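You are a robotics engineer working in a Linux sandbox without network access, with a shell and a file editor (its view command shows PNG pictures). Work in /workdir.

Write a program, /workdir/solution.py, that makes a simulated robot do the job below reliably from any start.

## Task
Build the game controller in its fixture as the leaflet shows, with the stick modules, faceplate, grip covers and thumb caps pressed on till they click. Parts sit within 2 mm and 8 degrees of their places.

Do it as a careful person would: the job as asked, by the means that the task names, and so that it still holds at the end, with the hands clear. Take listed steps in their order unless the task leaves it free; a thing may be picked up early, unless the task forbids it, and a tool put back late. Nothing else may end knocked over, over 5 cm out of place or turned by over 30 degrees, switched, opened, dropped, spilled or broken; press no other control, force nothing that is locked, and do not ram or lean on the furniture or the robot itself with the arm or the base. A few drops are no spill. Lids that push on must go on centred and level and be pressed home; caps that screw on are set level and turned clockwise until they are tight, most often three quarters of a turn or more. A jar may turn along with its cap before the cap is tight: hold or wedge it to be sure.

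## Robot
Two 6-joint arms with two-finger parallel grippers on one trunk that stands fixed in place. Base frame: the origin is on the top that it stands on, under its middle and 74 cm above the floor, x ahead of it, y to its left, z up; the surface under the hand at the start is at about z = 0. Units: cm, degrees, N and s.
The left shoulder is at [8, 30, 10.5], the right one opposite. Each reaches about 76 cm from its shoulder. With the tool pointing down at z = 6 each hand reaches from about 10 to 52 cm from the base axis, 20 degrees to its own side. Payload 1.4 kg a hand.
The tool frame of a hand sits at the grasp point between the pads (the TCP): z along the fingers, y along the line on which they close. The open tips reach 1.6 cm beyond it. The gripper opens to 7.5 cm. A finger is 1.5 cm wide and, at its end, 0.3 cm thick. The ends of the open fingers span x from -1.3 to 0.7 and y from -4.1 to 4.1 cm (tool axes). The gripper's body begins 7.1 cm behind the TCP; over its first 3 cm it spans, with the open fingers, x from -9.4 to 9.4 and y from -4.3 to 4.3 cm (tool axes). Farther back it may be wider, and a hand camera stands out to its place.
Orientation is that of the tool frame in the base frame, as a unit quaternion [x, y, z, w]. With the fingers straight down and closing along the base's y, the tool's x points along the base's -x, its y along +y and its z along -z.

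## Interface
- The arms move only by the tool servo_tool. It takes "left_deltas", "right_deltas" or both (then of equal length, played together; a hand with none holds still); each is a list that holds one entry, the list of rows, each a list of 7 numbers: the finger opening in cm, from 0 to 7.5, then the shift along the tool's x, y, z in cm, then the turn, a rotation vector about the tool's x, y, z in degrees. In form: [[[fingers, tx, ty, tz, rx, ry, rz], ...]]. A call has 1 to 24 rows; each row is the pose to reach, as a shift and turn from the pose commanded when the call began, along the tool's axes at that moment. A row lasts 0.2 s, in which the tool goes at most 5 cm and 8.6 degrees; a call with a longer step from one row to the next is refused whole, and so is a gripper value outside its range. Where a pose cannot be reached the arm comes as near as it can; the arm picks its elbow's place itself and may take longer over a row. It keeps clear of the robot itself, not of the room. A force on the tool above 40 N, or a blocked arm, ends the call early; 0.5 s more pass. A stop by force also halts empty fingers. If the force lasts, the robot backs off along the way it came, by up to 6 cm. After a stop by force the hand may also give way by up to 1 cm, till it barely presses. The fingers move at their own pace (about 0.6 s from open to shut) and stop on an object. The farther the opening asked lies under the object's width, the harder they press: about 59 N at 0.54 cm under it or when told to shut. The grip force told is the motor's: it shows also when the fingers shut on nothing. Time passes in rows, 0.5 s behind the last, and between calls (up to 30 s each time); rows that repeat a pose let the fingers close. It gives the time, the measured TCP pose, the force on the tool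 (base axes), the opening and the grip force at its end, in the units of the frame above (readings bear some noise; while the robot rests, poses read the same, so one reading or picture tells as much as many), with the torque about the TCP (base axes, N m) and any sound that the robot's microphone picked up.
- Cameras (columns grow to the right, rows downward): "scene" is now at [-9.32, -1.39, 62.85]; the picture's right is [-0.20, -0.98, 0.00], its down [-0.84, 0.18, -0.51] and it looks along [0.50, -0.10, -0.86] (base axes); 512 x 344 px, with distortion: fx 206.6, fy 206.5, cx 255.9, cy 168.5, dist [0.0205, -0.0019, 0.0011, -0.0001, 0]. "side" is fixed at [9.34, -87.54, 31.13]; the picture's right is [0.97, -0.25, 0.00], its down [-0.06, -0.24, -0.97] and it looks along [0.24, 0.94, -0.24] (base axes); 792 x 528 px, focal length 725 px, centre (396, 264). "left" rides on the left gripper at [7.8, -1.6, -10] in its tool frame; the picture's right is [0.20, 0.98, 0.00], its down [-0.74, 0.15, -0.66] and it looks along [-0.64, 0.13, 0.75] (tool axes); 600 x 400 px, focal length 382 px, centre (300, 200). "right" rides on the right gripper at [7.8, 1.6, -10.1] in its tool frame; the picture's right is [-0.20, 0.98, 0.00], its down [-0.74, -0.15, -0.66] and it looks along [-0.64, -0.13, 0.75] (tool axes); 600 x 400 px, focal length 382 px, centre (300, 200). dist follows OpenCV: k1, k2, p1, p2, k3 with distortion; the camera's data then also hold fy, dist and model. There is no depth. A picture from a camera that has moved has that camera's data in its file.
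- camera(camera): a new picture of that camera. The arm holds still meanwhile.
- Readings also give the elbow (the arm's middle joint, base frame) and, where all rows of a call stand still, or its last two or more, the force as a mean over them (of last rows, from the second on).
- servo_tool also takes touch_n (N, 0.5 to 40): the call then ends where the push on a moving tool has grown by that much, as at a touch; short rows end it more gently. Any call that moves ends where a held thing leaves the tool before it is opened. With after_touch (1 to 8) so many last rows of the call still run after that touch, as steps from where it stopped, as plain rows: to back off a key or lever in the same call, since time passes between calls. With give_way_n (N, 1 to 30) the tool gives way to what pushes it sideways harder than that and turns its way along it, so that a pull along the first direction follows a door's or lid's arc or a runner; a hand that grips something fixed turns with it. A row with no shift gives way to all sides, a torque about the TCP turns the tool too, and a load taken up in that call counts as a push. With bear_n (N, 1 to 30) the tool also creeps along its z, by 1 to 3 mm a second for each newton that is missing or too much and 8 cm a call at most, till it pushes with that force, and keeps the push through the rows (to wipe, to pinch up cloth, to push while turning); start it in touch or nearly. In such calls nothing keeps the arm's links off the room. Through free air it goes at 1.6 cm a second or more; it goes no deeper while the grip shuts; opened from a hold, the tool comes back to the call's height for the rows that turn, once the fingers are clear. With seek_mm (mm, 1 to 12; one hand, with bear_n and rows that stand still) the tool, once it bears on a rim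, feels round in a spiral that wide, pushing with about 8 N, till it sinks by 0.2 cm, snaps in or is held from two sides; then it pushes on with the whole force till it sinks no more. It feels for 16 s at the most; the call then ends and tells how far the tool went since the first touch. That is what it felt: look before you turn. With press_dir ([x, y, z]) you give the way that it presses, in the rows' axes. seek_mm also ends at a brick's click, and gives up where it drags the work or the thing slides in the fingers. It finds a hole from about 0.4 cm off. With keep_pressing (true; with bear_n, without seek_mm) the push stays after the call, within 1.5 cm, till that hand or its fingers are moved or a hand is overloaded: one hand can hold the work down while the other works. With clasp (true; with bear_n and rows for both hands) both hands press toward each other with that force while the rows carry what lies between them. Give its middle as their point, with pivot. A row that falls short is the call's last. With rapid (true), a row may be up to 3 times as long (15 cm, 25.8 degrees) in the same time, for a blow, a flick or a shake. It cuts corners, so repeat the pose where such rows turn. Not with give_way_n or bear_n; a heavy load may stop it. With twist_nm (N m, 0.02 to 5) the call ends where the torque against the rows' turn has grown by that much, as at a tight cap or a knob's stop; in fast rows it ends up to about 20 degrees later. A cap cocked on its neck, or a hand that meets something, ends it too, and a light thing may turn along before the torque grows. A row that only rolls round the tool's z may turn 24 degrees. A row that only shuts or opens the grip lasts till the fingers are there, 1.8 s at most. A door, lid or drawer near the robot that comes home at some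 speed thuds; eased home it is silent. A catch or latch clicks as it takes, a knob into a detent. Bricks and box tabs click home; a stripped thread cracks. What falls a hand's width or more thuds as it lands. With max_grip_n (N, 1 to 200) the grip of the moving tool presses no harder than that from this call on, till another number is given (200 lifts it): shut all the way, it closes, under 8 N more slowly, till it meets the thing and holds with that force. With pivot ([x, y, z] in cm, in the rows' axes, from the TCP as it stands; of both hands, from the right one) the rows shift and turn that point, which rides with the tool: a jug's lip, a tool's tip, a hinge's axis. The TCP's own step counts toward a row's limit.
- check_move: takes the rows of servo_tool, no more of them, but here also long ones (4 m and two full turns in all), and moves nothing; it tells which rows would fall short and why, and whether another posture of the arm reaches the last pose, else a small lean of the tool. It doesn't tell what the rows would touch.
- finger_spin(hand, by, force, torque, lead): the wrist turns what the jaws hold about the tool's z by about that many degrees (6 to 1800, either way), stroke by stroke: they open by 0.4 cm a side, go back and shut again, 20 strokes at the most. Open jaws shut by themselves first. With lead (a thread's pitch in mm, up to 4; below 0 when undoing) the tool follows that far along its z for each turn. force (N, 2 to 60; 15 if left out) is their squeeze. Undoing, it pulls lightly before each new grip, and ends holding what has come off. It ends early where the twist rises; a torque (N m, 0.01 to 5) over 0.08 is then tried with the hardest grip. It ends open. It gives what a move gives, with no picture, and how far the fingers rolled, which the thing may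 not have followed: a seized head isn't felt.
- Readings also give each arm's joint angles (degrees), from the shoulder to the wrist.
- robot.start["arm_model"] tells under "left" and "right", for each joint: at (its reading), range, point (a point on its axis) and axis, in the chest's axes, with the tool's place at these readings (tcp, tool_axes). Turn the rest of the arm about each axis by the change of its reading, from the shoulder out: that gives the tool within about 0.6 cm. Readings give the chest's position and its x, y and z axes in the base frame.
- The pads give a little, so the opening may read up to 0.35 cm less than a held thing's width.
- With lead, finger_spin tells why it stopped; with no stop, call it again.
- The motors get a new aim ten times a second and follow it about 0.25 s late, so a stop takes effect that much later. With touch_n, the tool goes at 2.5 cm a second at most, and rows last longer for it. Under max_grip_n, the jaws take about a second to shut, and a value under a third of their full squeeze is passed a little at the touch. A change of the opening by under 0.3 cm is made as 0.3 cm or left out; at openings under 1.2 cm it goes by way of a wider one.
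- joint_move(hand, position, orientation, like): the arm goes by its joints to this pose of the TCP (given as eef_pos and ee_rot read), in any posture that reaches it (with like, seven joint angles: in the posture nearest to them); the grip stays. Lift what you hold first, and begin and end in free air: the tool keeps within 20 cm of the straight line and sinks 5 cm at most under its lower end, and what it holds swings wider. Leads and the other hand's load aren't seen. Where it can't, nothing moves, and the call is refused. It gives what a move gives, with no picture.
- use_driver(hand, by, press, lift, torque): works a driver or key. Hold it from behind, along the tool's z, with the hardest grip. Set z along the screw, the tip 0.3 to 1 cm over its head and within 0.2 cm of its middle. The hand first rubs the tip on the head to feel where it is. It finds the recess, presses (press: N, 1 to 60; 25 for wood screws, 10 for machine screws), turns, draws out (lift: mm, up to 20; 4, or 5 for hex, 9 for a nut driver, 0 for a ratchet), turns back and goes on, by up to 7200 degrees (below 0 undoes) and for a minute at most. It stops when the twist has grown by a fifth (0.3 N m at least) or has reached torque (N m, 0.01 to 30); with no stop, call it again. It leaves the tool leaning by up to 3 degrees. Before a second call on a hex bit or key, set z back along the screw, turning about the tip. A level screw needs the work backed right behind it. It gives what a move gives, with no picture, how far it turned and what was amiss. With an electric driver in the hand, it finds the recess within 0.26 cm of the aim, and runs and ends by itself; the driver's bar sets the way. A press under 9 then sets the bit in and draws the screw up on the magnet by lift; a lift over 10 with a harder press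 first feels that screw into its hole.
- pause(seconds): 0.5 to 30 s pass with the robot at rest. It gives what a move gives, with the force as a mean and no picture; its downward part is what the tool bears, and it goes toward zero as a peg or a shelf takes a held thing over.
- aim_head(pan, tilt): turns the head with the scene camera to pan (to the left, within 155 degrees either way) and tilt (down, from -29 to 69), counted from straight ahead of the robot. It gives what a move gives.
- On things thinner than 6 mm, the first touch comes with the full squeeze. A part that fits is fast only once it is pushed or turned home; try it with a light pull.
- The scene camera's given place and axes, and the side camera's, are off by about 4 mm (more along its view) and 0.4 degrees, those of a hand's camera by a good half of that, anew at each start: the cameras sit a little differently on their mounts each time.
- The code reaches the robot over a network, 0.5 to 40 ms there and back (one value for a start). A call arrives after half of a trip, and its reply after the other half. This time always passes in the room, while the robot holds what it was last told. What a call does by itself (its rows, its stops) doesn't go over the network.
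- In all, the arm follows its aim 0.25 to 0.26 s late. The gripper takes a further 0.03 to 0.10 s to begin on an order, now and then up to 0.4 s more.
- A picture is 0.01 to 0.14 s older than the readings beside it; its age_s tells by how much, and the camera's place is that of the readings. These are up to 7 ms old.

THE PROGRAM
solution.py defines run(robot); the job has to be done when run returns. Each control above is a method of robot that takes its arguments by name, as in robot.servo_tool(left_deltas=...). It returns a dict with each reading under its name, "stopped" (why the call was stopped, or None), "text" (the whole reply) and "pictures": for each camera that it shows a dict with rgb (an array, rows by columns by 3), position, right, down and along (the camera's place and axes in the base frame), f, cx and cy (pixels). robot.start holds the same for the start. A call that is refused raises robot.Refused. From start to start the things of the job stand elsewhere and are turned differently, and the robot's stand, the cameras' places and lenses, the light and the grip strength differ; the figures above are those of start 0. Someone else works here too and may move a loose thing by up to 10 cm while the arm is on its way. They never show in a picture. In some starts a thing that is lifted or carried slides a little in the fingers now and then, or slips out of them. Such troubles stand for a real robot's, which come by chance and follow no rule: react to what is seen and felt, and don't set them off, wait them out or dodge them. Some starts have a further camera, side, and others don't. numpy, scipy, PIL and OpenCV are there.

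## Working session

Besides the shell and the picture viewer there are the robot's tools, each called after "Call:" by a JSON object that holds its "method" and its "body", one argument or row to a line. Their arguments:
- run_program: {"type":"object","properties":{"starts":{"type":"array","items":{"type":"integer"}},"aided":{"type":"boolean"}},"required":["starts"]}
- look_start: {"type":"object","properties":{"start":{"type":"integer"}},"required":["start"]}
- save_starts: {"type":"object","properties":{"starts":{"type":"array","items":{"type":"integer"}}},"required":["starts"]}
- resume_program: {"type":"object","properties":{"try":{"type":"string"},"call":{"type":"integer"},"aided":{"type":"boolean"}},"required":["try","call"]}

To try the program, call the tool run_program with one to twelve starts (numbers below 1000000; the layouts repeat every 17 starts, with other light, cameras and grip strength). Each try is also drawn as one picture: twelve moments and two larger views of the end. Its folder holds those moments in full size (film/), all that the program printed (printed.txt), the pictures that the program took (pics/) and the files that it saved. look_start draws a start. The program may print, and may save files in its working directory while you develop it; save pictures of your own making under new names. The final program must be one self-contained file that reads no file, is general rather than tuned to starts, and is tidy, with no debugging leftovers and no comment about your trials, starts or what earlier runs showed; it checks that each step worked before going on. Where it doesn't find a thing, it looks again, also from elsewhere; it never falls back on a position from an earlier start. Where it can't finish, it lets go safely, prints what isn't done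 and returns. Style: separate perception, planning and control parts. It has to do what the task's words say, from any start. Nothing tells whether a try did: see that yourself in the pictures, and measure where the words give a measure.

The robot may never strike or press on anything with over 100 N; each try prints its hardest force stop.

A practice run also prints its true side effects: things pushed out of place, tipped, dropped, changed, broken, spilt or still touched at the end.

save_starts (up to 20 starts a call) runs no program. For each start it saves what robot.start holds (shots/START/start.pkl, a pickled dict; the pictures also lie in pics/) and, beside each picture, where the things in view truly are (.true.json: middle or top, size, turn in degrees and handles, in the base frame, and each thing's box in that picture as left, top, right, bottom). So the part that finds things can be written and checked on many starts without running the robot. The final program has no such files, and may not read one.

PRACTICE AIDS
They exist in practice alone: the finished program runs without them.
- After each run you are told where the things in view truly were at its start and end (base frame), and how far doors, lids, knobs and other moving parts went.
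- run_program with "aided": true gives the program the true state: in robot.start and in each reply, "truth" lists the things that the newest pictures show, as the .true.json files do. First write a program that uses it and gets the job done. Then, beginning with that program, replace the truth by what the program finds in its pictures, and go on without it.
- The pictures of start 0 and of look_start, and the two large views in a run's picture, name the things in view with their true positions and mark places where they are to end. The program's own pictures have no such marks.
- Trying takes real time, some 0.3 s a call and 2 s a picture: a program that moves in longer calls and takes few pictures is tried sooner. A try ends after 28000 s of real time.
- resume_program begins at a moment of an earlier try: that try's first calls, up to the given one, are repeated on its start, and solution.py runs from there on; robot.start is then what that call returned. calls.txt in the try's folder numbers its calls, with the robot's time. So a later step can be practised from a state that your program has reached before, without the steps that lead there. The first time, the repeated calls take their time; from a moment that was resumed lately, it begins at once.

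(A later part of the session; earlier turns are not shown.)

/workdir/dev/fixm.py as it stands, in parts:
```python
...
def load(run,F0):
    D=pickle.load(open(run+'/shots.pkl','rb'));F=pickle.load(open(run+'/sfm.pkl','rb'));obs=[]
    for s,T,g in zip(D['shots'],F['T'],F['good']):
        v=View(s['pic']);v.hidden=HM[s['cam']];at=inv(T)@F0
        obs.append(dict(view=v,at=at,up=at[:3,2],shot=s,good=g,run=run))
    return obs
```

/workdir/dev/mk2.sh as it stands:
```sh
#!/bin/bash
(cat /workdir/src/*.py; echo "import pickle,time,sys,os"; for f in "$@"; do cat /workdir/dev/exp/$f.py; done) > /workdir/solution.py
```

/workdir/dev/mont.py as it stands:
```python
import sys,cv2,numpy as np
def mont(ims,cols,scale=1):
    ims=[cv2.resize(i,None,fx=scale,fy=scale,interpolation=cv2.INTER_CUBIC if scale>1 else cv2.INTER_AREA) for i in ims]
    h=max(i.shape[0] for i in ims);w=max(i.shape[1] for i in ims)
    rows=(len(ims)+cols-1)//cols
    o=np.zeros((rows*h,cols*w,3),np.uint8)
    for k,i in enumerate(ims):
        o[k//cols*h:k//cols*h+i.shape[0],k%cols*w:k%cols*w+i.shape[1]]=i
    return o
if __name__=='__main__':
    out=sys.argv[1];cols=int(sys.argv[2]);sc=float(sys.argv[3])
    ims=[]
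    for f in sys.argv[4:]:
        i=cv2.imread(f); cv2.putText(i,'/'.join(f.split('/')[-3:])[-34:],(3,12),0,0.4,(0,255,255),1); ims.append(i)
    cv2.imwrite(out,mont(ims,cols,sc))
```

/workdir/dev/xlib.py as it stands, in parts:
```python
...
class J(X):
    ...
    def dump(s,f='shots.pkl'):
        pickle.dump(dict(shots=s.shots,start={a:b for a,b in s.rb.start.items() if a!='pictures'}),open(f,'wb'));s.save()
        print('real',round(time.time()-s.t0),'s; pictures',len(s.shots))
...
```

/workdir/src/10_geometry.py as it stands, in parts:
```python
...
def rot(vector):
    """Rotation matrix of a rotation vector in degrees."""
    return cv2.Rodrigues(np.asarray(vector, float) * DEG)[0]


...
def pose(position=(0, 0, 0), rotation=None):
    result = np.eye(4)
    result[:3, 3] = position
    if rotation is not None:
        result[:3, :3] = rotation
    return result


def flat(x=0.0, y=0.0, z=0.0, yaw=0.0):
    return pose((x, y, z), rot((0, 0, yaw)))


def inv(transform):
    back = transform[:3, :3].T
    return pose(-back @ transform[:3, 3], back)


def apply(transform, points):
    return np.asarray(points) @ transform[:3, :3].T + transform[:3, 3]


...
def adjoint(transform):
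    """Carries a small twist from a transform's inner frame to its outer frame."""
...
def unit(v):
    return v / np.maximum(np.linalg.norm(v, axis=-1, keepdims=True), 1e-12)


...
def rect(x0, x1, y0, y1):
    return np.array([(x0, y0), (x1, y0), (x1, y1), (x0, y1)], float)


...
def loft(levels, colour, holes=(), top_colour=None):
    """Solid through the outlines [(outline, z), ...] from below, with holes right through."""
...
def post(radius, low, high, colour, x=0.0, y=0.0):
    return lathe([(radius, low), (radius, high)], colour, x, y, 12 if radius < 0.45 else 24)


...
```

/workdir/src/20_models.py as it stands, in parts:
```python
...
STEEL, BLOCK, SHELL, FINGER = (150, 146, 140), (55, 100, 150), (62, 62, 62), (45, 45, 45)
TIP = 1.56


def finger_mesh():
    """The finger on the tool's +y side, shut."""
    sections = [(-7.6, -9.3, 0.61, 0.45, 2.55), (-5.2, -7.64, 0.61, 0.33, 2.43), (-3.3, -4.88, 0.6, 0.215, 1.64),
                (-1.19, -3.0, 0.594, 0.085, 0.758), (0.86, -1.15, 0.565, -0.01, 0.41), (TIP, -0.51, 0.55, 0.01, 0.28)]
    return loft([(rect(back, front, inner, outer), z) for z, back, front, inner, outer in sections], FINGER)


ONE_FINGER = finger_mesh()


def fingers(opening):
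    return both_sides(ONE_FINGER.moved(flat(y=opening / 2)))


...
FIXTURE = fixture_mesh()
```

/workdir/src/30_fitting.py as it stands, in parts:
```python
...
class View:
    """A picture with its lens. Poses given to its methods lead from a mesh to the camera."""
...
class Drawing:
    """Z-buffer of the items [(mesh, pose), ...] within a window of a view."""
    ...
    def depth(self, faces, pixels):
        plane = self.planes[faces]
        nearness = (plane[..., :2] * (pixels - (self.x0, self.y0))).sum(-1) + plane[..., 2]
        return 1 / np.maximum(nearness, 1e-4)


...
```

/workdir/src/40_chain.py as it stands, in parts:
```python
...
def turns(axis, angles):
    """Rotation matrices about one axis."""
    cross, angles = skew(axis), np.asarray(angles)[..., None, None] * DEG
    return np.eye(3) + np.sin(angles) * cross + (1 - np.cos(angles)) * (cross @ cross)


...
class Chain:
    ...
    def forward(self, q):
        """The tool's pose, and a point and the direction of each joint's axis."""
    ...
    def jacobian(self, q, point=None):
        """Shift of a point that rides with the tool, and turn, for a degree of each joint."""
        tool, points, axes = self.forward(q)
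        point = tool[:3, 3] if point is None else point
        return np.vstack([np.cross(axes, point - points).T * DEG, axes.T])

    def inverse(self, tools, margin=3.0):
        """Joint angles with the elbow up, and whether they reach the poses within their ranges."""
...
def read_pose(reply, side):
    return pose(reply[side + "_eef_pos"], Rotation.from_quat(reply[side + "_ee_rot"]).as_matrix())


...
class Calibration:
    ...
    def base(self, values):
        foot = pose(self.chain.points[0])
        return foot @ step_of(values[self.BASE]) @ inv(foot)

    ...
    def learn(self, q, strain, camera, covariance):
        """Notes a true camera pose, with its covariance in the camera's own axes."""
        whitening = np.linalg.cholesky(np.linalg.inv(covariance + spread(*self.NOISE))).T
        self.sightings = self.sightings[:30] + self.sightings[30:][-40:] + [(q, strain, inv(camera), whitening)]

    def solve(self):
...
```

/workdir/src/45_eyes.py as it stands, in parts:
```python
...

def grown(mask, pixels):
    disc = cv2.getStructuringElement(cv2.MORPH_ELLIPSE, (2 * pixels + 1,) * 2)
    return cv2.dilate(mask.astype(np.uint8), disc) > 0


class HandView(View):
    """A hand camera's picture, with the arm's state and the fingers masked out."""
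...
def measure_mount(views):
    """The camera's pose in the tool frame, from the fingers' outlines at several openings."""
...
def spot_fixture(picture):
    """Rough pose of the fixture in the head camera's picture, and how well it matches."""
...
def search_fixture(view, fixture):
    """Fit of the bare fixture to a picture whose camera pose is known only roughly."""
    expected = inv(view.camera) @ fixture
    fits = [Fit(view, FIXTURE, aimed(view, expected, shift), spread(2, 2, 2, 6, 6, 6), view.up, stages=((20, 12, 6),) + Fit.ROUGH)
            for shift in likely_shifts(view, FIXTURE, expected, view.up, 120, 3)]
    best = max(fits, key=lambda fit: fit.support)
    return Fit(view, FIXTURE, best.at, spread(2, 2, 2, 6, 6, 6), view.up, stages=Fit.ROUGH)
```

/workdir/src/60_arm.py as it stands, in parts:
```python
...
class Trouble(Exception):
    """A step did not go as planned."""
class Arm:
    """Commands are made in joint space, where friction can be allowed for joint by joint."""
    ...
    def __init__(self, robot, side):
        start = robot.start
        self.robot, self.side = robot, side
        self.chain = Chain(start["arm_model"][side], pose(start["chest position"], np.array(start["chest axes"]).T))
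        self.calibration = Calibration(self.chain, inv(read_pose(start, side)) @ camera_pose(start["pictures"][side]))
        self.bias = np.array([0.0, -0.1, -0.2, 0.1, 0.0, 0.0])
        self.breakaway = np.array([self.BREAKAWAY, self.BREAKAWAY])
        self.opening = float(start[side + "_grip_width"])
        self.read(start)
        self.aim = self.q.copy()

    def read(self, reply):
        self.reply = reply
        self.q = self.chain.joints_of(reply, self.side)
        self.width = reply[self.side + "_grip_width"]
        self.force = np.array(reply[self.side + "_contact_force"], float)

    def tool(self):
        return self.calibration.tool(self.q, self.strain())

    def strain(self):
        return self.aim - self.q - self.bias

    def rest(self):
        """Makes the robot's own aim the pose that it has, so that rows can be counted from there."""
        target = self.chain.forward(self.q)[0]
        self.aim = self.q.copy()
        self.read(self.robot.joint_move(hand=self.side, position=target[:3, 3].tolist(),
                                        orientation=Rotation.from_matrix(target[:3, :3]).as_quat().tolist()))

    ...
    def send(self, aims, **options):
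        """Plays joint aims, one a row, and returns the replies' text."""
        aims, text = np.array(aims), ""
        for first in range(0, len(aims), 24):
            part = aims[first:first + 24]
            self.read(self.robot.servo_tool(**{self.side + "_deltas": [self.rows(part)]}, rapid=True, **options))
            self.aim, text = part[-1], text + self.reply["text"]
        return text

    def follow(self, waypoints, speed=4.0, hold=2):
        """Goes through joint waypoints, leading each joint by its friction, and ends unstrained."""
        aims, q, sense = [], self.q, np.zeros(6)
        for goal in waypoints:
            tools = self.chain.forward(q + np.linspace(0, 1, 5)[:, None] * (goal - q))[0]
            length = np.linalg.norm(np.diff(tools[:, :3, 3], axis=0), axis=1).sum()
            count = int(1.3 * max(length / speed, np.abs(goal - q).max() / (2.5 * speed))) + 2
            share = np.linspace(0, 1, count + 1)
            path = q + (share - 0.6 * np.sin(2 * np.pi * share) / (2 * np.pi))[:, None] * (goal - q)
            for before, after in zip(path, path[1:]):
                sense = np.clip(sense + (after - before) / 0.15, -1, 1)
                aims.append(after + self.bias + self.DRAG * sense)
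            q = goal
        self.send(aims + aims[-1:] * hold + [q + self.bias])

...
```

View /workdir/dev/v/a.png

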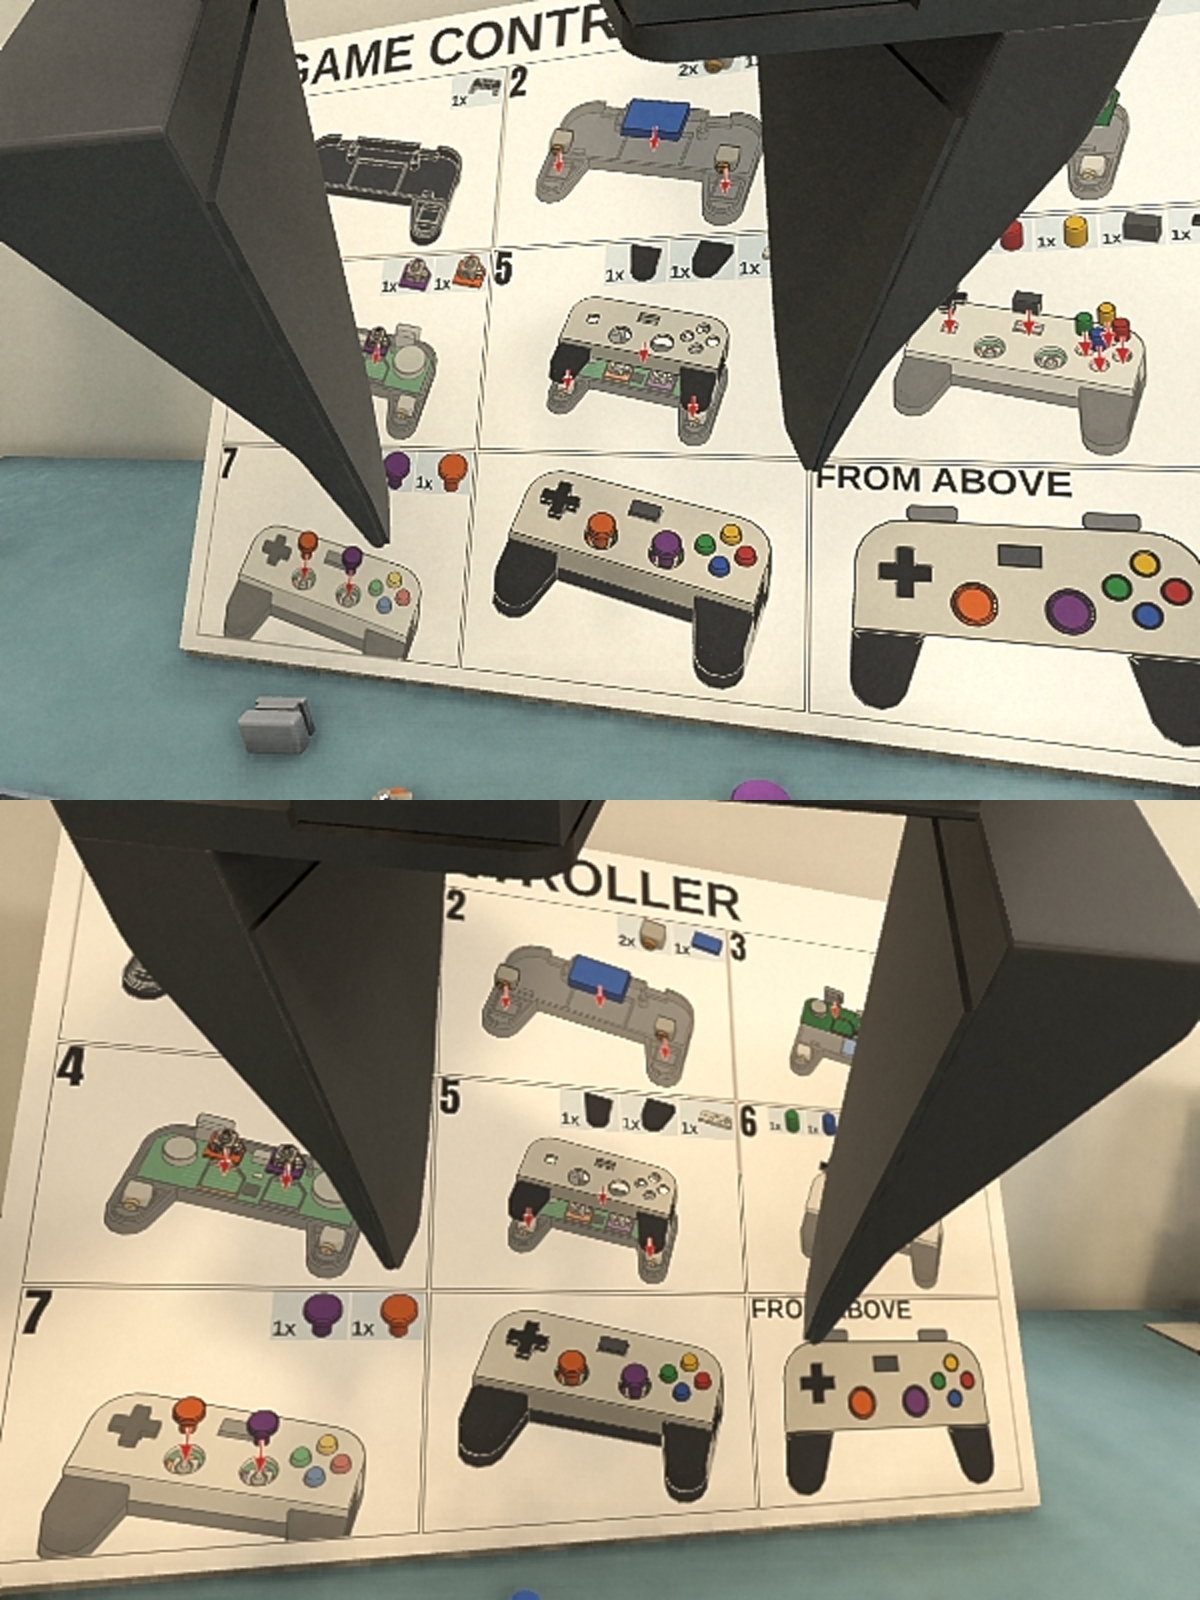

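```bash
cd /workdir && cat dev/xlib.py | sed -n 1,149p | cut -c1-220; grep -rh -i -m2 "short" runs/*/printed.txt | cut -c1-400 | head; ls runs/012_start0; head -c 600 runs/012_start0/calls.txt
```

```text
import numpy as np, time, os, pickle, json
from scipy.spatial.transform import Rotation as Rot
def rv(v): return Rot.from_rotvec(np.radians(v)).as_matrix()
DOWN=np.diag([-1.,1.,-1.])
def pose(p,R):
    T=np.eye(4);T[:3,:3]=R;T[:3,3]=p;return T
def ori(yaw=0,tilt=0,roll=0):
    # tilt>0: fingers point forward (along heading yaw)
    return rv([0,0,yaw])@rv([0,-tilt,0])@DOWN@rv([0,0,roll])
def meas(r,h): return pose(r[h+'_eef_pos'],Rot.from_quat(r[h+'_ee_rot']).as_matrix())
class Kin:
    def __init__(s,m,chest):
        idx=[0,1,3,4,5,6]
        s.at=np.array(m['at'])[idx]; s.rng=np.array(m['range'])[idx]
        s.pt=np.array(m['point'])[idx]+chest; ax=np.array(m['axis'])[idx]; s.ax=ax/np.linalg.norm(ax,axis=1)[:,None]
        R=Rot.from_matrix(np.array(m['tool_axes']).T).as_matrix()
        s.T0=pose(np.array(m['tcp'])+chest,R)
    def fk(s,q,jac=False):
        T=np.eye(4);P=[];A=[]
        for i in range(6):
            P.append(T[:3,:3]@s.pt[i]+T[:3,3]);A.append(T[:3,:3]@s.ax[i])
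            R=rv(s.ax[i]*(q[i]-s.at[i])); T=T@pose(s.pt[i]-R@s.pt[i],R)
        T=T@s.T0
        if not jac: return T
        P=np.array(P);A=np.array(A)
        return T,np.vstack([np.cross(A,T[:3,3]-P).T,A.T])
    def ik(s,T,q0=None):
        q=(s.at if q0 is None else np.array(q0,float)).copy()
        for _ in range(100):
            C,J=s.fk(q,True)
            e=np.r_[T[:3,3]-C[:3,3],20*Rot.from_matrix(T[:3,:3]@C[:3,:3].T).as_rotvec()]
            if np.abs(e).max()<1e-3: return q,True
            J=J.copy();J[3:]*=20
            d=np.degrees(np.linalg.solve(J.T@J+0.5*np.eye(6),J.T@e))
            d*=min(1,15/np.abs(d).max())
            q=np.clip(q+d,s.rng[:,0],s.rng[:,1])
        return q,False
class X:
    def __init__(s,robot):
        s.rb=robot;s.r=robot.start;s.log=[]
        s.cmd={h:meas(s.r,h) for h in('left','right')}
        s.grip={h:7.5 for h in s.cmd}
        s.n=0
    def call(s,name,**k):
        t=time.time();r=getattr(s.rb,name)(**k);dt=time.time()-t
        if 'time_s' in r: s.r=r
        s.last=r
        s.log.append((name,k,{a:b for a,b in r.items() if a!='pictures'},{c:{a:b for a,b in p.items() if a!='rgb'} for c,p in r.get('pictures',{}).items()},dt,{h:T.copy() for h,T in s.cmd.items()}))
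        return r
    def rows(s,h,T,grip=None,v=4.,w=7.5,hold=0):
        if grip is not None: s.grip[h]=grip
        D=np.linalg.inv(s.cmd[h])@T
        r=np.degrees(Rot.from_matrix(D[:3,:3]).as_rotvec());t=D[:3,3]
        n=int(max(1,np.ceil(np.linalg.norm(t)/v),np.ceil(np.linalg.norm(r)/w)))
        R=[[s.grip[h],*(t*k/n),*(r*k/n)] for k in range(1,n+1)]
        R+= [R[-1]]*hold
        return [[float(x) for x in a] for a in R]
    def go(s,h,T,grip=None,v=4.,w=7.5,hold=0,**k):
        R=s.rows(h,T,grip,v,w,hold)
        if len(R)>24:
            a=np.array(R[19]);M=s.cmd[h]@pose(a[1:4],rv(a[4:]))
            s.go(h,M,grip,v,w); return s.go(h,T,grip,v,w,hold,**k)
        s.cmd[h]=T.copy()
        r=s.call('servo_tool',**{h+'_deltas':[R]},**k)
        if r['stopped']: print('STOP',r['stopped'])
        return r
    def pic(s,c,tag=''):
        import cv2
        r=s.call('camera',camera=c);p=r['pictures'][c]
        s.n+=1
        return p
    def save(s,f='log.pkl'): pickle.dump(s.log,open(f,'wb'))
CAM={'left':([7.8,-1.6,-10.],),'right':([7.8,1.6,-10.1],)}
class J(X):
    """joint-space mover"""
    def __init__(s,robot):
        super().__init__(robot)
        s.K={h:Kin(robot.start['arm_model'][h],np.array(robot.start['chest position'])) for h in('left','right')}
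        s.qc={};s.shots=[];s.t0=time.time()
        p=robot.start['pictures']
        s.TC={h:np.linalg.inv(meas(robot.start,h))@pose(p[h]['position'],np.array([p[h]['right'],p[h]['down'],p[h]['along']]).T) for h in s.K}
    def q(s,h): return np.array(s.r[h+'_joint angles'])[[0,1,3,4,5,6]]
    def sync(s,h,T=None):
        T=meas(s.r,h) if T is None else T
        q,ok=s.K[h].ik(T,s.q(h))
        s.call('joint_move',hand=h,position=[float(v) for v in T[:3,3]],orientation=[float(v) for v in Rot.from_matrix(T[:3,:3]).as_quat()])
        s.cmd[h]=T;s.qc[h]=q
    def ik(s,h,T,m=3):
        K=s.K[h]
        for q0 in (s.qc.get(h),K.at):
            q,ok=K.ik(T,q0)
            if ok and (q>K.rng[:,0]+m).all() and (q<K.rng[:,1]-m).all() and q[2]>15: return q
    def play(s,h,qs,grip=None,**k):
        if grip is not None: s.grip[h]=grip
        K=s.K[h];Ts=[];q0=s.qc[h]
        for q in qs:
            n=1
            while True:
                P=[K.fk(q0+(q-q0)*i/n) for i in range(n+1)]
                if all(np.linalg.norm(a[:3,3]-b[:3,3])<4.5 and Rot.from_matrix(a[:3,:3].T@b[:3,:3]).magnitude()<np.radians(8) for a,b in zip(P,P[1:])): break
                n=n+1+n//4
            Ts+=P[1:];q0=q
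        while Ts:
            ch,Ts=Ts[:20],Ts[20:]
            I=np.linalg.inv(s.cmd[h])
            R=[[float(v) for v in [s.grip[h],*(I@T)[:3,3],*np.degrees(Rot.from_matrix((I@T)[:3,:3]).as_rotvec())]] for T in ch]
            s.cmd[h]=ch[-1]
            r=s.call('servo_tool',**{h+'_deltas':[R]},**k)
            ex=[l for l in r['text'].split('\n') if not l.startswith(('left_','right_','chest','head','time_s','right joints','left joints'))]
            if ex: print(r['time_s'],ex)
        s.qc[h]=q0
        return r
    def line(s,h,T,grip=None,hold=1,step=3,**k):
        A=s.cmd[h];n=int(np.linalg.norm(T[:3,3]-A[:3,3])/step)+1
        q1=s.ik(h,T)
        if q1 is None: return None
        q0=s.qc[h];qs=[]
        for i in range(1,n):
            q=q0+(q1-q0)*i/n;M=s.K[h].fk(q);M[:3,3]=A[:3,3]+(T[:3,3]-A[:3,3])*i/n
            qq,ok=s.K[h].ik(M,q)
            qs.append(qq if ok and (np.abs(qq-s.K[h].rng.T)>2).all() else q)
        return s.play(h,qs+[q1]*(1+hold),grip,**k)
    def shot(s,c,tag=''):
        p=s.pic(c)
        s.shots.append(dict(cam=c,tag=tag,pic=dict(p),r={a:b for a,b in s.r.items() if a not in('pictures','arm_model')},qc={h:q.copy() for h,q in s.qc.items()}))
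        return p
    def view(s,h,pt,yaw,tilt,dist,side=0,up=0,roll=0):
        """tool pose whose camera sees pt at picture direction (side,up) from dist"""
        R=ori(yaw,tilt,roll);C=s.TC[h];d=np.array([side,up,1.]);d/=np.linalg.norm(d)
        return pose(np.array(pt)-R@(C[:3,3]+C[:3,:3]@d*dist),R)
    def dump(s,f='shots.pkl'):
        pickle.dump(dict(shots=s.shots,start={a:b for a,b in s.rb.start.items() if a!='pictures'}),open(f,'wb'));s.save()
        print('real',round(time.time()-s.t0),'s; pictures',len(s.shots))
def finq(K,r,h):
    q=np.array(r[h+'_joint angles'])[[0,1,3,4,5,6]];M=meas(r,h)
    C,Jm=K.fk(q,True);e=np.r_[M[:3,3]-C[:3,3],np.degrees(Rot.from_matrix(M[:3,:3]@C[:3,:3].T).as_rotvec())];Jm=Jm*np.r_[[np.pi/180]*3,1,1,1][:,None]
    w=1/np.array([.012]*3+[.06]*3)**2
    return q+np.linalg.solve((Jm.T*w)@Jm+np.eye(6)/.03**2,(Jm.T*w)@e)
def raw(x,Q,**k):
    """Q: {hand: [q rows]} one row each"""
    a={}
    for h,qs in Q.items():
        I=np.linalg.inv(x.cmd[h]);Ts=[x.K[h].fk(q) for q in qs]
        a[h+'_deltas']=[[[float(v) for v in [x.grip[h],*(I@T)[:3,3],*np.degrees(Rot.from_matrix((I@T)[:3,:3]).as_rotvec())]] for T in Ts]]
        x.cmd[h]=Ts[-1];x.qc[h]=np.array(qs[-1])
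    r=x.call('servo_tool',**a,**k)
    ex=[l for l in r['text'].split('\n') if not l.startswith(('left_','right_','chest','head','time_s','right joints','left joints'))]
    if ex: print(r['time_s'],ex)
    return r
6.8 ["left hand out of reach, approached as far as the arm can: row 2 (row 2: the arm would meet the robot's body; short by 0.1 cm and 6.0 degrees)"]
7.5 ["left hand out of reach, approached as far as the arm can: row 1 (row 1: the arm would meet the robot's body; short by 0.9 cm and 7.0 degrees)"]
L.pkl
calls.txt
film
film.png
pics
printed.txt
solution.py
1 0.8 s joint_move
2 3.3 s servo_tool
3 4.6 s servo_tool
4 5.5 s servo_tool
5 6.5 s servo_tool
6 8.6 s servo_tool
7 9.5 s servo_tool
8 10.4 s servo_tool
9 12.0 s servo_tool
10 12.9 s servo_tool
11 13.8 s servo_tool
12 16.1 s servo_tool
13 17.1 s servo_tool
14 18.0 s servo_tool
15 19.7 s servo_tool
16 20.7 s servo_tool
17 21.7 s servo_tool
18 23.8 s servo_tool
19 24.7 s servo_tool
20 25.6 s servo_tool
21 27.2 s servo_tool
22 28.1 s servo_tool
23 29.0 s servo_tool
24 31.4 s servo_tool
25 32.3 s servo_tool
26 33.2 s servo_tool
27 34.7 s servo_tool
28 35.8 s servo_tool
29 36.7 s servo_tool
30 38.8
```

```bash
cd /workdir && python3 - <<'E'
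import re
p='src/20_models.py';s=open(p).read()
s=s.replace('''def finger_mesh():
    """The finger on the tool's +y side, shut."""
    sections = [(-7.6, -9.3, 0.61, 0.45, 2.55), (-5.2, -7.64, 0.61, 0.33, 2.43), (-3.3, -4.88, 0.6, 0.215, 1.64),
                (-1.19, -3.0, 0.594, 0.085, 0.758), (0.86, -1.15, 0.565, -0.01, 0.41), (TIP, -0.51, 0.55, 0.01, 0.28)]
    return loft([(rect(back, front, inner, outer), z) for z, back, front, inner, outer in sections], FINGER)


ONE_FINGER = finger_mesh()
''','''# The shut finger on the tool's +y side, in sections: z, then from x to x and from y to y.
FINGER_SECTIONS = np.array([
    (-7.6, -9.3, 0.61, 0.45, 2.55), (-5.2, -7.64, 0.61, 0.33, 2.43), (-3.3, -4.88, 0.6, 0.215, 1.64),
    (-1.19, -3.0, 0.594, 0.085, 0.758), (0.86, -1.15, 0.565, -0.01, 0.41), (TIP, -0.51, 0.55, 0.01, 0.28)])
ONE_FINGER = loft([(rect(*sides), z) for z, *sides in FINGER_SECTIONS], FINGER)
''').replace("TIP = 1.56\n\n\n#","TIP = 1.56\n\n#")
open(p,'w').write(s)
E
cat > src/50_space.py <<'E'
# =====================================================================================
# Planning, part 1: the room that the arms have
# =====================================================================================

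DOWN = np.diag([-1.0, 1.0, -1.0])
CELL, CORNER, CELLS = 0.1, np.array([-15.0, -80.0]), (950, 1600)
TALL = 60.0


def cells_of(points, size=CELL):
    index = ((points[..., :2] - CORNER) / size).astype(int)
    return tuple(np.clip(index[..., k], 0, round(CELLS[k] * CELL / size) - 1) for k in (0, 1))


def raise_to(heights, mesh, at):
    """Raises a height map to the top of a mesh."""
    above = 1000.0
    view = View({"rgb": np.zeros((1, 1, 3)), "f": above / CELL, "cx": 0.0, "cy": 0.0})
    rows, columns = cells_of(apply(at, mesh.points))
    x0, x1, y0, y1 = rows.min(), rows.max() + 1, columns.min(), columns.max() + 1
    camera = pose((*(CORNER + CELL * np.array([x0, y0])), above), np.array([[0, 1, 0], [1, 0, 0], [0, 0, -1]]))
    drawing = Drawing(view, [(mesh, inv(camera) @ at)], (0, 0, y1 - y0, x1 - x0), camera[2, :3])
    top = above - drawing.depth(drawing.face, np.dstack(np.mgrid[:x1 - x0, :y1 - y0][::-1]))
    heights[x0:x1, y0:y1] = np.maximum(heights[x0:x1, y0:y1], top)


def finger_points():
    points = []
    for z in (TIP, 1.2, 0.8, 0.3, -0.3, -1.2, -2.2, -3.3, -5.2, -7.6):
        back, front, inner, outer = (np.interp(z, FINGER_SECTIONS[:, 0], column) for column in FINGER_SECTIONS.T[1:])
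        count = 2 + int((front - back) / (0.35 if z > -1 else 1.2))
        points += [(x, y, z) for x in np.linspace(back, front, count) for y in (inner, outer)]
    return np.array(points)


FINGER_POINTS = finger_points()
BODY_POINTS = np.array([(x, y, z) for z in (-7.1, -10.0, -13.0) for x in np.linspace(-9.4, 9.4, 7) for y in (-4.3, 0, 4.3)])


def hand_points(opening):
    one = FINGER_POINTS + (0, opening / 2, 0)
    return np.vstack([one, one * (1, -1, 1)])


def carried(tools, points):
    """Points in the tool frame, placed by a stack of tool poses."""
    return points @ np.swapaxes(tools[..., :3, :3], -1, -2) + tools[..., None, :3, 3]


class Space:
    """A height map of the table, grown by the margins for fingers, hand and links."""

    def __init__(self, heights):
        coarse = heights.reshape(CELLS[0] // 5, 5, CELLS[1] // 5, 5).max((1, 3))
        self.close = cv2.dilate(heights, disc(2)), CELL
        self.near = cv2.dilate(coarse, disc(2)), 5 * CELL
        self.far = cv2.dilate(coarse, disc(9)), 5 * CELL

    @staticmethod
    def over(layer, points):
        """How far the lowest of each set of points is above a layer."""
        heights, size = layer
        return (points[..., 2] - heights[cells_of(points, size)]).min(-1)

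    def bulk_is_clear(self, arm, q, tools):
        """Whether the hand's body and the links keep off the things and the arm's own base."""
        joints = arm.chain.forward(q)[1]
        links = np.concatenate([joints[..., 2:, :], (joints[..., 1:3, :] + joints[..., 2:4, :]) / 2], -2)
        body = carried(tools, BODY_POINTS)
        from_base = np.linalg.norm(body[..., :2] - arm.chain.points[0, :2], axis=-1).min(-1)
        return (self.over(self.near, body) > 1.0) & (self.over(self.far, links) > 5.0) & (from_base > 7.5)

    def is_free(self, arm, q, points, margin=1.2):
        """Whether the arm, with these points in its hand, has room to travel at these readings."""
        tools = arm.calibration.tool(q)
        return self.bulk_is_clear(arm, q, tools) & (self.over(self.near, carried(tools, points)) > margin)

    def route(self, arm, goal, points):
        """Joint waypoints to a goal through free air, or None."""
        def raised(q, height):
            lifted, reached = arm.calibration.joints(flat(z=height) @ arm.calibration.tool(q))
            return [lifted] if reached else []

        def drawn_in(q):
            return [np.r_[q[0], arm.park[1:5], q[5]]]

        ways = [[]] + [raised(arm.q, height) + raised(goal, height) for height in (2, 4, 8)]
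        ways += [drawn_in(arm.q), drawn_in(goal), drawn_in(arm.q) + drawn_in(goal)]
        ways += [raised(arm.q, 3) + drawn_in(arm.q) + drawn_in(goal) + raised(goal, 3)]
        for way in ways:
            stops = np.array([arm.q, *way, goal])
            path = np.vstack([np.linspace(a, b, 2 + int(np.abs(b - a).max() / 1.5)) for a, b in zip(stops, stops[1:])])
            places = arm.calibration.tool(path)[:, :3, 3]
            from_ends = np.minimum(*(np.linalg.norm(places - places[k], axis=1) for k in (0, -1)))
            if (self.is_free(arm, path, points, np.minimum(from_ends / 3, 1.5)) | (from_ends < 1.0)).all():
                return list(stops[1:])
        return None


def robot_heights(arm, fixture):
    """Height map with the fixture, the head's post and the other arm at its base."""
    heights = np.zeros(CELLS, np.float32)
    raise_to(heights, FIXTURE, fixture)
    for radius, height, x, y in ((5.5, TALL, 0, 0), (7.5, 1.5, 0, 0), (13.0, TALL, *(arm.chain.points[0, :2] * (1, -1)))):
        raise_to(heights, post(radius, 0, height, STEEL), flat(x, y))
    return heights


def attitudes(yaws, pitches, rolls=(0,)):
    """Tool orientations: turned from pointing down, and leaning away from the camera by the pitch."""
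    return np.array([rot((0, 0, yaw)) @ rot((0, -pitch, 0)) @ rot((roll, 0, 0)) @ DOWN
                     for yaw in yaws for pitch in pitches for roll in rolls])


def viewpoints(arm, space, point, distances, turns, row=0.18):
    """Readings and tool poses at which the hand's camera has a point in front of the fingers."""
    sight = apply(arm.calibration.camera(), np.outer(distances, unit(np.array([0.0, -row, 1.0]))))
    tools = np.tile(np.eye(4), (len(turns), len(sight), 1, 1))
    tools[..., :3, :3] = turns[:, None]
    tools[..., :3, 3] = point - sight @ np.swapaxes(turns, 1, 2)
    q, reached = arm.calibration.joints(tools.reshape(-1, 4, 4))
    q, tools = q[reached], tools.reshape(-1, 4, 4)[reached]
    free = space.is_free(arm, q, hand_points(7.5)[::3])
    return q[free], tools[free]
E
python3 - <<'E'
p='/workdir/src/45_eyes.py';s=open(p).read()
s=s.replace('''def grown(mask, pixels):
    disc = cv2.getStructuringElement(cv2.MORPH_ELLIPSE, (2 * pixels + 1,) * 2)
    return cv2.dilate(mask.astype(np.uint8), disc) > 0
''','''def disc(radius):
    return cv2.getStructuringElement(cv2.MORPH_ELLIPSE, (2 * radius + 1,) * 2)


def grown(mask, pixels):
    return cv2.dilate(mask.astype(np.uint8), disc(pixels)) > 0
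''')
open(p,'w').write(s)
E
cd dev && python3 - <<'E'
from core import *
st=pickle.load(open('/workdir/shots/9/start.pkl','rb'))
class R: start=st
L=pickle.load(open('/workdir/runs/011_start9/L.pkl','rb'))
A={h:Arm(R,h) for h in('left','right')}
rows=[]
for h,T,q,t in L:
    b=carried(T,BODY_POINTS);d=np.linalg.norm(b[:,:2]-A[h].chain.points[0,:2],axis=1).min()
    if abs(T[1,3])<13: continue
    rows.append((d,'every row' in t))
rows=np.array(rows)
for lo in range(0,14): 
    m=(rows[:,0]>=lo)&(rows[:,0]<lo+1);print(lo,m.sum(),rows[m,1].mean() if m.any() else '')
print(set(re.sub(r'[\d.]+','#',t)[:150] for *_,t in L))
t0=time.time();H=robot_heights(A['left'],flat(31,4));print(time.time()-t0);S=Space(H);print(time.time()-t0,H.max(),H[cells_of(np.array([31+3.164,4+3.202]))])
q,T=viewpoints(A['left'],S,np.array([31,4,2.]),[18,24],attitudes(range(0,360,15),range(-30,31,15),(-15,0,15)));print(len(q),time.time()-t0)
for sg,h in((1,'left'),(-1,'right')):
    print(A[h].chain.inverse(pose([6+20*.8,sg*(30+20*.6),16],attitudes([sg*37],[0])[0])))
E
```

```text
0 22 0.045454545454545456
1 45 0.022222222222222223
2 23 0.13043478260869565
3 31 0.22580645161290322
4 34 0.20588235294117646
5 32 0.40625
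6 37 0.43243243243243246
7 39 0.5128205128205128
8 29 0.6896551724137931
9 17 1.0
10 21 0.8095238095238095
11 19 0.8947368421052632
12 20 1.0
13 8 1.0
{'right hand would fall short: row # (row #: joint # at its end (# is at the shoulder); short by # cm and # degrees; no clear posture reaches the last p', 'every row is in reach', 'left hand would fall short: row # (row #: joint # at its end (# is at the shoulder); short by # cm and # degrees; no clear posture reaches the last po', 'right hand would fall short: row # (row #: joint # at its end (# is at the shoulder); short by # cm and # degrees; another posture of the arm reaches ', "right hand would fall short: row # (row #: the arm would meet the robot's body; short by # cm and # degrees; another posture of the arm reaches the la", 'left hand would fall short: row # (row #: joint # at its end (# is at the shoulder); short by # cm and # degrees; another posture of the arm reaches t', "left hand would fall short: row # (row #: the arm would meet the robot's body; short by # cm and # degrees; no clear posture reaches the last pose fro", "left hand would fall short: row # (row #: the arm would meet the robot's body; short by # cm and # degrees; another posture of the arm reaches the las", "right hand would fall short: row # (row #: the arm would meet the robot's body; short by # cm and # degrees; no clear posture reaches the last pose fr"}
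0.022344589233398438
0.04160881042480469 60.0 3.358
261 0.05645036697387695
(array([-36.895,  -5.671, 101.991,  83.677,  90.001,   0.102]), np.True_)
(array([-36.886,  -5.676, 101.995,  83.683,  90.001,   0.111]), np.True_)
```

```bash
cd /workdir/dev && python3 - <<'E'
from core import *
st=pickle.load(open('/workdir/shots/9/start.pkl','rb'))
class R: start=st
L=pickle.load(open('/workdir/runs/011_start9/L.pkl','rb'))
A={h:Arm(R,h) for h in('left','right')}
D=[(h,T,q,'every row' in t) for h,T,q,t in L if abs(T[1,3])>=13 and ('every row' in t or 'meet' in t)]
print(len(D),np.mean([d[3] for d in D]))
def seg(P,a,b):
    u=np.clip((P-a)@(b-a)/((b-a)@(b-a)),0,1);return np.linalg.norm(P-a-u[:,None]*(b-a),axis=1).min()
F=[]
for h,T,q,ok in D:
    _,P,_=A[h].chain.forward(q);sg=1 if h=='left' else -1
    cam=apply(T,[[7.8,-1.6*sg,-10.5]]);core=apply(T,[[-4.46,0,-9],[-4.46,0,-16]]);fing=apply(T,[[0,2,0],[0,-2,0],[-8,3,-7],[-8,-3,-7]])
    base=np.r_[P[0,:2],0],np.r_[P[0,:2],10.5]
    F.append([seg(X,*s) for X in(cam,core,fing) for s in(base,(P[1],P[2]))]+[q[2],ok])
F=np.array(F)
from scipy.optimize import differential_evolution
def cost(t): 
    p=(F[:,:6]>t).all(1);return 4*(p&(F[:,7]==0)).sum()+(~p&(F[:,7]==1)).sum()
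r=differential_evolution(cost,[(0,16)]*6,seed=1);p=(F[:,:6]>r.x).all(1);print(r.x,(p&(F[:,7]==0)).sum(),(~p&(F[:,7]==1)).sum())
print(F[p&(F[:,7]==0)]);print(F[~p&(F[:,7]==1)][:20])
E
```

```text
405 0.49382716049382713
[ 9.844  7.311  2.849 14.02   8.938  5.322] 7 28
[[ 21.233  18.654  21.011  18.713  14.756  13.971 124.213   0.   ]
 [ 14.354  11.997  19.575  17.557  11.642  11.969 130.234   0.   ]
 [ 13.312  11.005  17.548  15.591  12.258  11.693 137.785   0.   ]
 [ 27.194  24.912  23.29   20.869  19.393  17.258 121.058   0.   ]
 [ 10.795   9.821  17.091  15.408  14.701  12.79  141.018   0.   ]
 [ 22.242  20.901  15.91   14.209  12.775  11.046 139.071   0.   ]
 [ 19.245  17.635  17.922  16.011  13.376  12.045 134.106   0.   ]]
[[ 11.976   7.168  20.285  18.193  13.542  11.945 126.704   1.   ]
 [ 12.147   7.044  19.367  17.327  12.452  10.531 126.774   1.   ]
 [ 16.566  15.024  13.978  12.096  12.391  11.597 148.02    1.   ]
 [ 22.287  20.628  15.157  13.17   11.582   9.676 138.924   1.   ]
 [ 23.968  22.297  15.432  13.492  10.656   8.671 140.405   1.   ]
 [ 19.491  17.918  15.267  13.515  10.095   8.167 132.86    1.   ]
 [ 16.892  15.755  15.898  13.969  17.724  16.825 157.97    1.   ]
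 [ 10.235   6.897  19.918  17.929  13.297  12.768 131.704   1.   ]
 [ 15.716  14.266  14.282  12.658  15.479  13.723 158.191   1.   ]
 [ 18.706  16.642  15.09   13.253  12.17   10.23  138.112   1.   ]
 [ 10.46    6.952  20.364  18.385  14.634  13.443 130.192   1.   ]
 [ 19.643  18.513  15.417  13.636  12.325  10.444 141.811   1.   ]
 [ 24.26   22.614  15.294  13.324  11.327   9.351 146.26    1.   ]
 [ 22.032  20.694  14.205  12.421  10.722   8.836 145.106   1.   ]
 [  8.755   6.634  20.183  18.324  16.346  14.677 134.216   1.   ]
 [ 16.679  15.392  14.587  12.589   9.798  11.346 144.726   1.   ]
 [  8.881   7.444  18.211  16.383  18.202  18.684 151.048   1.   ]
 [ 18.911  17.366  14.686  12.948  10.866   9.375 137.232   1.   ]
 [  8.022   6.965  14.731  12.787  10.608  10.732 146.027   1.   ]
 [ 21.758  20.361  15.316  13.425  11.438   9.484 143.942   1.   ]]
```

```bash
cd /workdir && python3 - <<'E'
p='src/50_space.py';s=open(p).read()
s=s.replace('''class Space:
''','''def keeps_off_itself(arm, joints, tools):
    """Whether camera, wrist and fingers keep their distances from the arm's base and upper arm."""
    points = carried(tools, np.array([arm.calibration.mount[:3, 3], (-4.5, 0, -9), (-4.5, 0, -16),
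                                      (0, 2, 0), (0, -2, 0), (-8, 3, -7), (-8, -3, -7)]))
    clear = True
    for a, b, least in ((joints[..., :1, :] * (1, 1, 0), joints[..., :1, :] + (0, 0, 4), (10, 9, 9, 9, 9, 9, 9)),
                        (joints[..., 1:2, :], joints[..., 2:3, :], (7.6, 13.5, 13.5, 8, 8, 8, 8))):
        share = np.clip(((points - a) * (b - a)).sum(-1) / ((b - a) ** 2).sum(-1), 0, 1)
        clear = clear & (np.linalg.norm(points - a - share[..., None] * (b - a), axis=-1) > least).all(-1)
    return clear


class Space:
''')
s=s.replace('''        body = carried(tools, BODY_POINTS)
        from_base = np.linalg.norm(body[..., :2] - arm.chain.points[0, :2], axis=-1).min(-1)
        return (self.over(self.near, body) > 1.0) & (self.over(self.far, links) > 5.0) & (from_base > 7.5)
''','''        return ((self.over(self.near, carried(tools, BODY_POINTS)) > 1.0) & (self.over(self.far, links) > 5.0)
                & keeps_off_itself(arm, joints, tools))
''')
open(p,'w').write(s)
p='src/60_arm.py';s=open(p).read()
s=s.replace('''        self.opening = float(start[side + "_grip_width"])
''','''        self.opening = float(start[side + "_grip_width"])
        self.park = np.array([-37.0 * np.sign(self.chain.points[0, 1]), -5.0, 100.0, 80.0, 90.0, 0.0])
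''')
s=s.replace('''            self.aim, text = part[-1], text + self.reply["text"]
        return text
''','''            self.aim, text = part[-1], text + self.reply["text"]
            if self.reply["stopped"] or "out of reach" in self.reply["text"]:
                self.recover()
                raise Trouble("the %s arm was stopped: %s" % (self.side, text))
        return text

    def recover(self):
        """After a stop, when the robot's aim is no longer known: rises, and takes a new aim."""
        up = read_pose(self.reply, self.side)[2, :3]
        rows = [[self.opening, *(up * height), 0.0, 0.0, 0.0] for height in (1.0, 2.0, 3.0, 3.0)]
        self.read(self.robot.servo_tool(**{self.side + "_deltas": [rows]}))
        self.rest()

    def look(self):
        picture = self.robot.camera(camera=self.side)["pictures"][self.side]
        return HandView(picture, self.calibration, self.q, self.strain(), self.width)
''')
open(p,'w').write(s)
E
cat > dev/exp/x.py <<'E'
T00=time.time()
def keep(view,tag,store):
    store.append(dict(tag=tag,pic=dict(rgb=view.rgb,f=view.f,cx=view.centre[0]+.5,cy=view.centre[1]+.5),camera=view.camera.copy(),mount=view.mount.copy(),q=view.q.copy(),strain=view.strain.copy(),width=view.opening,side=view.side))
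def look(arm,tag,store):
    v=arm.look();v.opening=arm.width;v.side=arm.side;keep(v,tag,store);return v
def go(arm,space,q,speed=4.):
    way=space.route(arm,q,hand_points(7.5)[::3])
    if way is None: raise Trouble('no route')
    arm.follow(way,speed)
def calibrate(arm,space,fixture,store,count=10):
    cal=arm.calibration;views=[];fits=[]
    centre=apply(fixture,(0.5,0,2))
    turns=attitudes(range(0,360,15),range(-30,46,15),(-20,0,20))
    for k in range(count):
        q,tools=viewpoints(arm,space,centre,(26,) if k<2 else (17,21,26),turns)
        cams=tools@cal.camera();steep=-cams[:,2,2]
        ok=(tools[:,2,3]>(9 if k<2 else 5))&(steep>(.55 if k==0 else .45))
        if not ok.any(): ok=(tools[:,2,3]>(9 if k<2 else 5))&(steep>=steep.max()-.15)
        q,steep=q[ok],steep[ok]
        if k==0: sc=steep*100-np.abs(q[:,5])*.3-np.abs(q[:,4]-90)*.3
        else: sc=np.min([np.linalg.norm((q-v.q)*(1,1,1,1,1,.35),axis=1) for v in views],0)+30*steep
        for i in np.argsort(-sc)[:20]:
            arm.opening=(7.5,4.5,1.5)[k%3] if k else 7.5
            try: go(arm,space,q[i]);break
            except Trouble as e: print(str(e)[:20],str(e)[-150:])
        v=look(arm,'cal',store);f=search_fixture(v,fixture)
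        views.append(v);fits.append(f)
        if f.support>.45:
            cal.learn(v.q,v.strain,fixture@inv(f.at),adjoint(f.at)@f.covariance@adjoint(f.at).T);cal.solve()
    cal.mount,sup=measure_mount(views)
    res=cal.solve()
    print(arm.side,'sup',np.round([f.support for f in fits],2),'mount',round(sup,2),'res',res.round(1),cal.values.round(2))
    return views
def setup(robot,store):
    arms={h:Arm(robot,h) for h in('left','right')}
    fixture,score=spot_fixture(robot.start['pictures']['scene'])
    spaces={}
    for h,a in arms.items():
        H=robot_heights(a,fixture);H=np.maximum(H,2.5)
        i=cells_of(fixture[:3,3]+(19,0,0))[0];H[i:]=np.maximum(H[i:],(np.arange(CELLS[0]-i)*CELL*2.2)[:,None])
        H[:,cells_of(np.array([0,56.,0]))[1]:]=TALL
        spaces[h]=Space(H);a.rest();a.follow([a.park])
    for h,a in arms.items():
        calibrate(a,spaces[h],fixture,store);a.opening=7.5;go(a,spaces[h],a.park)
    return arms,fixture,spaces
E
cat > dev/exp/e10.py <<'E'
def run(robot):
    np.set_printoptions(precision=2,suppress=True,linewidth=250)
    S=[];arms,fixture,spaces=setup(robot,S);L=[]
    print(time.time()-T00)
    for h,spots in(('left',[(15,10),(20,5),(48,25),(45,35),(25,42),(32,38),(22,0)]),('right',[(15,-20),(20,-45),(22,-18),(22,0),(48,-20),(30,-43),(50,-36)])):
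        a=arms[h];cal=a.calibration;a.opening=0.
        for x,y in spots:
            yaw=np.degrees(np.arctan2(y-a.chain.points[0,1],x-6));r=np.hypot(y-a.chain.points[0,1],x-6)
            R=attitudes([yaw],[15 if r>38 else 5])[0];T=pose((x,y,0),R)
            low=lambda T:apply(T,hand_points(0))[:,2].min()
            T=flat(z=-low(T))@T
            try:
                go(a,spaces[h],cal.joints(flat(z=5)@T)[0])
                a.follow([cal.joints(flat(z=z)@T)[0] for z in(2,.6)],2.)
                z0=low(a.tool());q0=a.q.copy();aim=a.aim.copy();zs=[]
                per=-a.chain.jacobian(q0)[2,1];d=np.array([0,1,0,0,0,0.])
                for depth in(.3,.6,.9,1.2,1.5):
                    a.send([aim+d*(a.DRAG[1]+depth/per)]*2);zs.append(low(a.tool()))
                L.append((h,x,y,a.q.copy(),a.strain()));dq=a.q-q0
                a.send([a.q+a.bias]*2);z1=low(a.tool())
                print(h,x,y,round(z0,2),np.array(zs),round(z1,2),dq)
                a.follow([cal.joints(flat(z=z)@T)[0] for z in(2,5)],2.)
            except Trouble as e: print(h,x,y,str(e)[:20],str(e)[-150:])
        a.opening=7.5;go(a,spaces[h],a.park)
    pickle.dump(dict(S=S,L=L,fixture=fixture,cal={h:(a.calibration.values,a.calibration.mount,a.calibration.sightings) for h,a in arms.items()}),open('D.pkl','wb'))
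E
dev/mk2.sh x e10; python3 -c "import solution"
```

```text
(no output)
```

Call:
{"method": "run_program", "body": {
  "starts": [0]
}}

```text
start 0: the program crashed; ended at 17 s after 9 calls; force stops 0; side effects: none; picture: runs/013_start0/film.png
truly, at the start (base frame, cm): battery pack middle [43.4, -12.3, 0.5], turned -24.0 degrees; main circuit board middle [41.6, 17.2, 1.8], turned -90.0 degrees; rumble motor middle [19.7, 21.7, 0.7], turned 141.0 degrees; shoulder button middle [41.1, 28.2, 1.1], turned -147.0 degrees; rumble motor middle [26.4, 32.1, 0.7], turned 128.0 degrees; shoulder button middle [50.0, 6.1, 0.8], turned 97.0 degrees; yellow face button middle [42.1, -2.3, 0.9], turned -110.0 degrees; red face button middle [20.4, -33.1, 0.9], turned -147.0 degrees; blue face button middle [31.4, -22.1, 1.3], turned 135.0 degrees; green face button middle [30.3, -28.2, 1.3], turned 12.0 degrees; direction pad middle [43.0, -6.2, 1.0], turned 174.0 degrees; centre button middle [45.0, -17.5, 0.8], turned 21.0 degrees; white faceplate middle [40.9, -29.2, 1.5], turned -90.0 degrees; orange stick module middle [46.7, -0.8, 1.1], turned -163.0 degrees; orange thumb cap middle [18.0, -6.2, 0.9], turned 178.0 degrees; left grip cover middle [33.8, 20.7, 1.4], turned 116.0 degrees
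truly, at the end (base frame, cm): battery pack middle [43.4, -12.3, 0.5], turned -24.0 degrees; main circuit board middle [41.6, 17.2, 1.8], turned -90.0 degrees; rumble motor middle [19.7, 21.7, 0.7], turned 141.0 degrees; shoulder button middle [41.1, 28.2, 1.1], turned -147.0 degrees; rumble motor middle [26.4, 32.1, 0.7], turned 128.0 degrees; shoulder button middle [50.0, 6.1, 0.8], turned 97.0 degrees; yellow face button middle [42.1, -2.3, 0.9], turned -110.0 degrees; red face button middle [20.4, -33.1, 0.9], turned -147.0 degrees; blue face button middle [31.4, -22.1, 1.3], turned 135.0 degrees; green face button middle [30.3, -28.2, 1.3], turned 12.0 degrees; direction pad middle [43.0, -6.2, 1.0], turned 174.0 degrees; centre button middle [45.0, -17.5, 0.8], turned 21.0 degrees; white faceplate middle [40.9, -29.2, 1.5], turned -90.0 degrees; orange stick module middle [46.7, -0.8, 1.1], turned -163.0 degrees; orange thumb cap middle [18.0, -6.2, 0.9], turned 178.0 degrees; left grip cover middle [33.8, 20.7, 1.4], turned 116.0 degrees
Traceback (most recent call last):
  File "solution.py", line 1082, in run
    S=[];arms,fixture,spaces=setup(robot,S);L=[]
                             ~~~~~^^^^^^^^^
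  File "solution.py", line 1078, in setup
    calibrate(a,spaces[h],fixture,store);a.opening=7.5;go(a,spaces[h],a.park)
    ~~~~~~~~~^^^^^^^^^^^^^^^^^^^^^^^^^^^
  File "solution.py", line 1058, in calibrate
    try: go(arm,space,q[i]);break
         ~~^^^^^^^^^^^^^^^^
  File "solution.py", line 1043, in go
    arm.follow(way,speed)
    ~~~~~~~~~~^^^^^^^^^^^
  File "solution.py", line 1023, in follow
    self.send(aims + aims[-1:] * hold + [q + self.bias])
    ~~~~~~~~~^^^^^^^^^^^^^^^^^^^^^^^^^^^^^^^^^^^^^^^^^^^
  File "solution.py", line 995, in send
    self.recover()
    ~~~~~~~~~~~~^^
  File "solution.py", line 1004, in recover
    self.rest()
    ~~~~~~~~~^^
  File "solution.py", line 980, in rest
    self.read(self.robot.joint_move(hand=self.side, position=target[:3, 3].tolist(),
              ~~~~~~~~~~~~~~~~~~~~~^^^^^^^^^^^^^^^^^^^^^^^^^^^^^^^^^^^^^^^^^^^^^^^^^
Refused: it found no way there; nothing moved
```

```bash
cd /workdir && cat runs/013_start0/calls.txt; cat runs/013_start0/printed.txt | head -5; ls runs/013_start0/pics
```

```text
1 1.2 s joint_move
2 4.1 s servo_tool
3 4.9 s joint_move
4 7.6 s servo_tool
5 12.6 s servo_tool
6 12.6 s camera
7 15.2 s servo_tool
8 16.6 s servo_tool
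Traceback (most recent call last):
000_left.json
000_left.png
000_right.json
000_right.png
000_scene.json
000_scene.png
000_side.json
000_side.png
007_left.json
007_left.png
```

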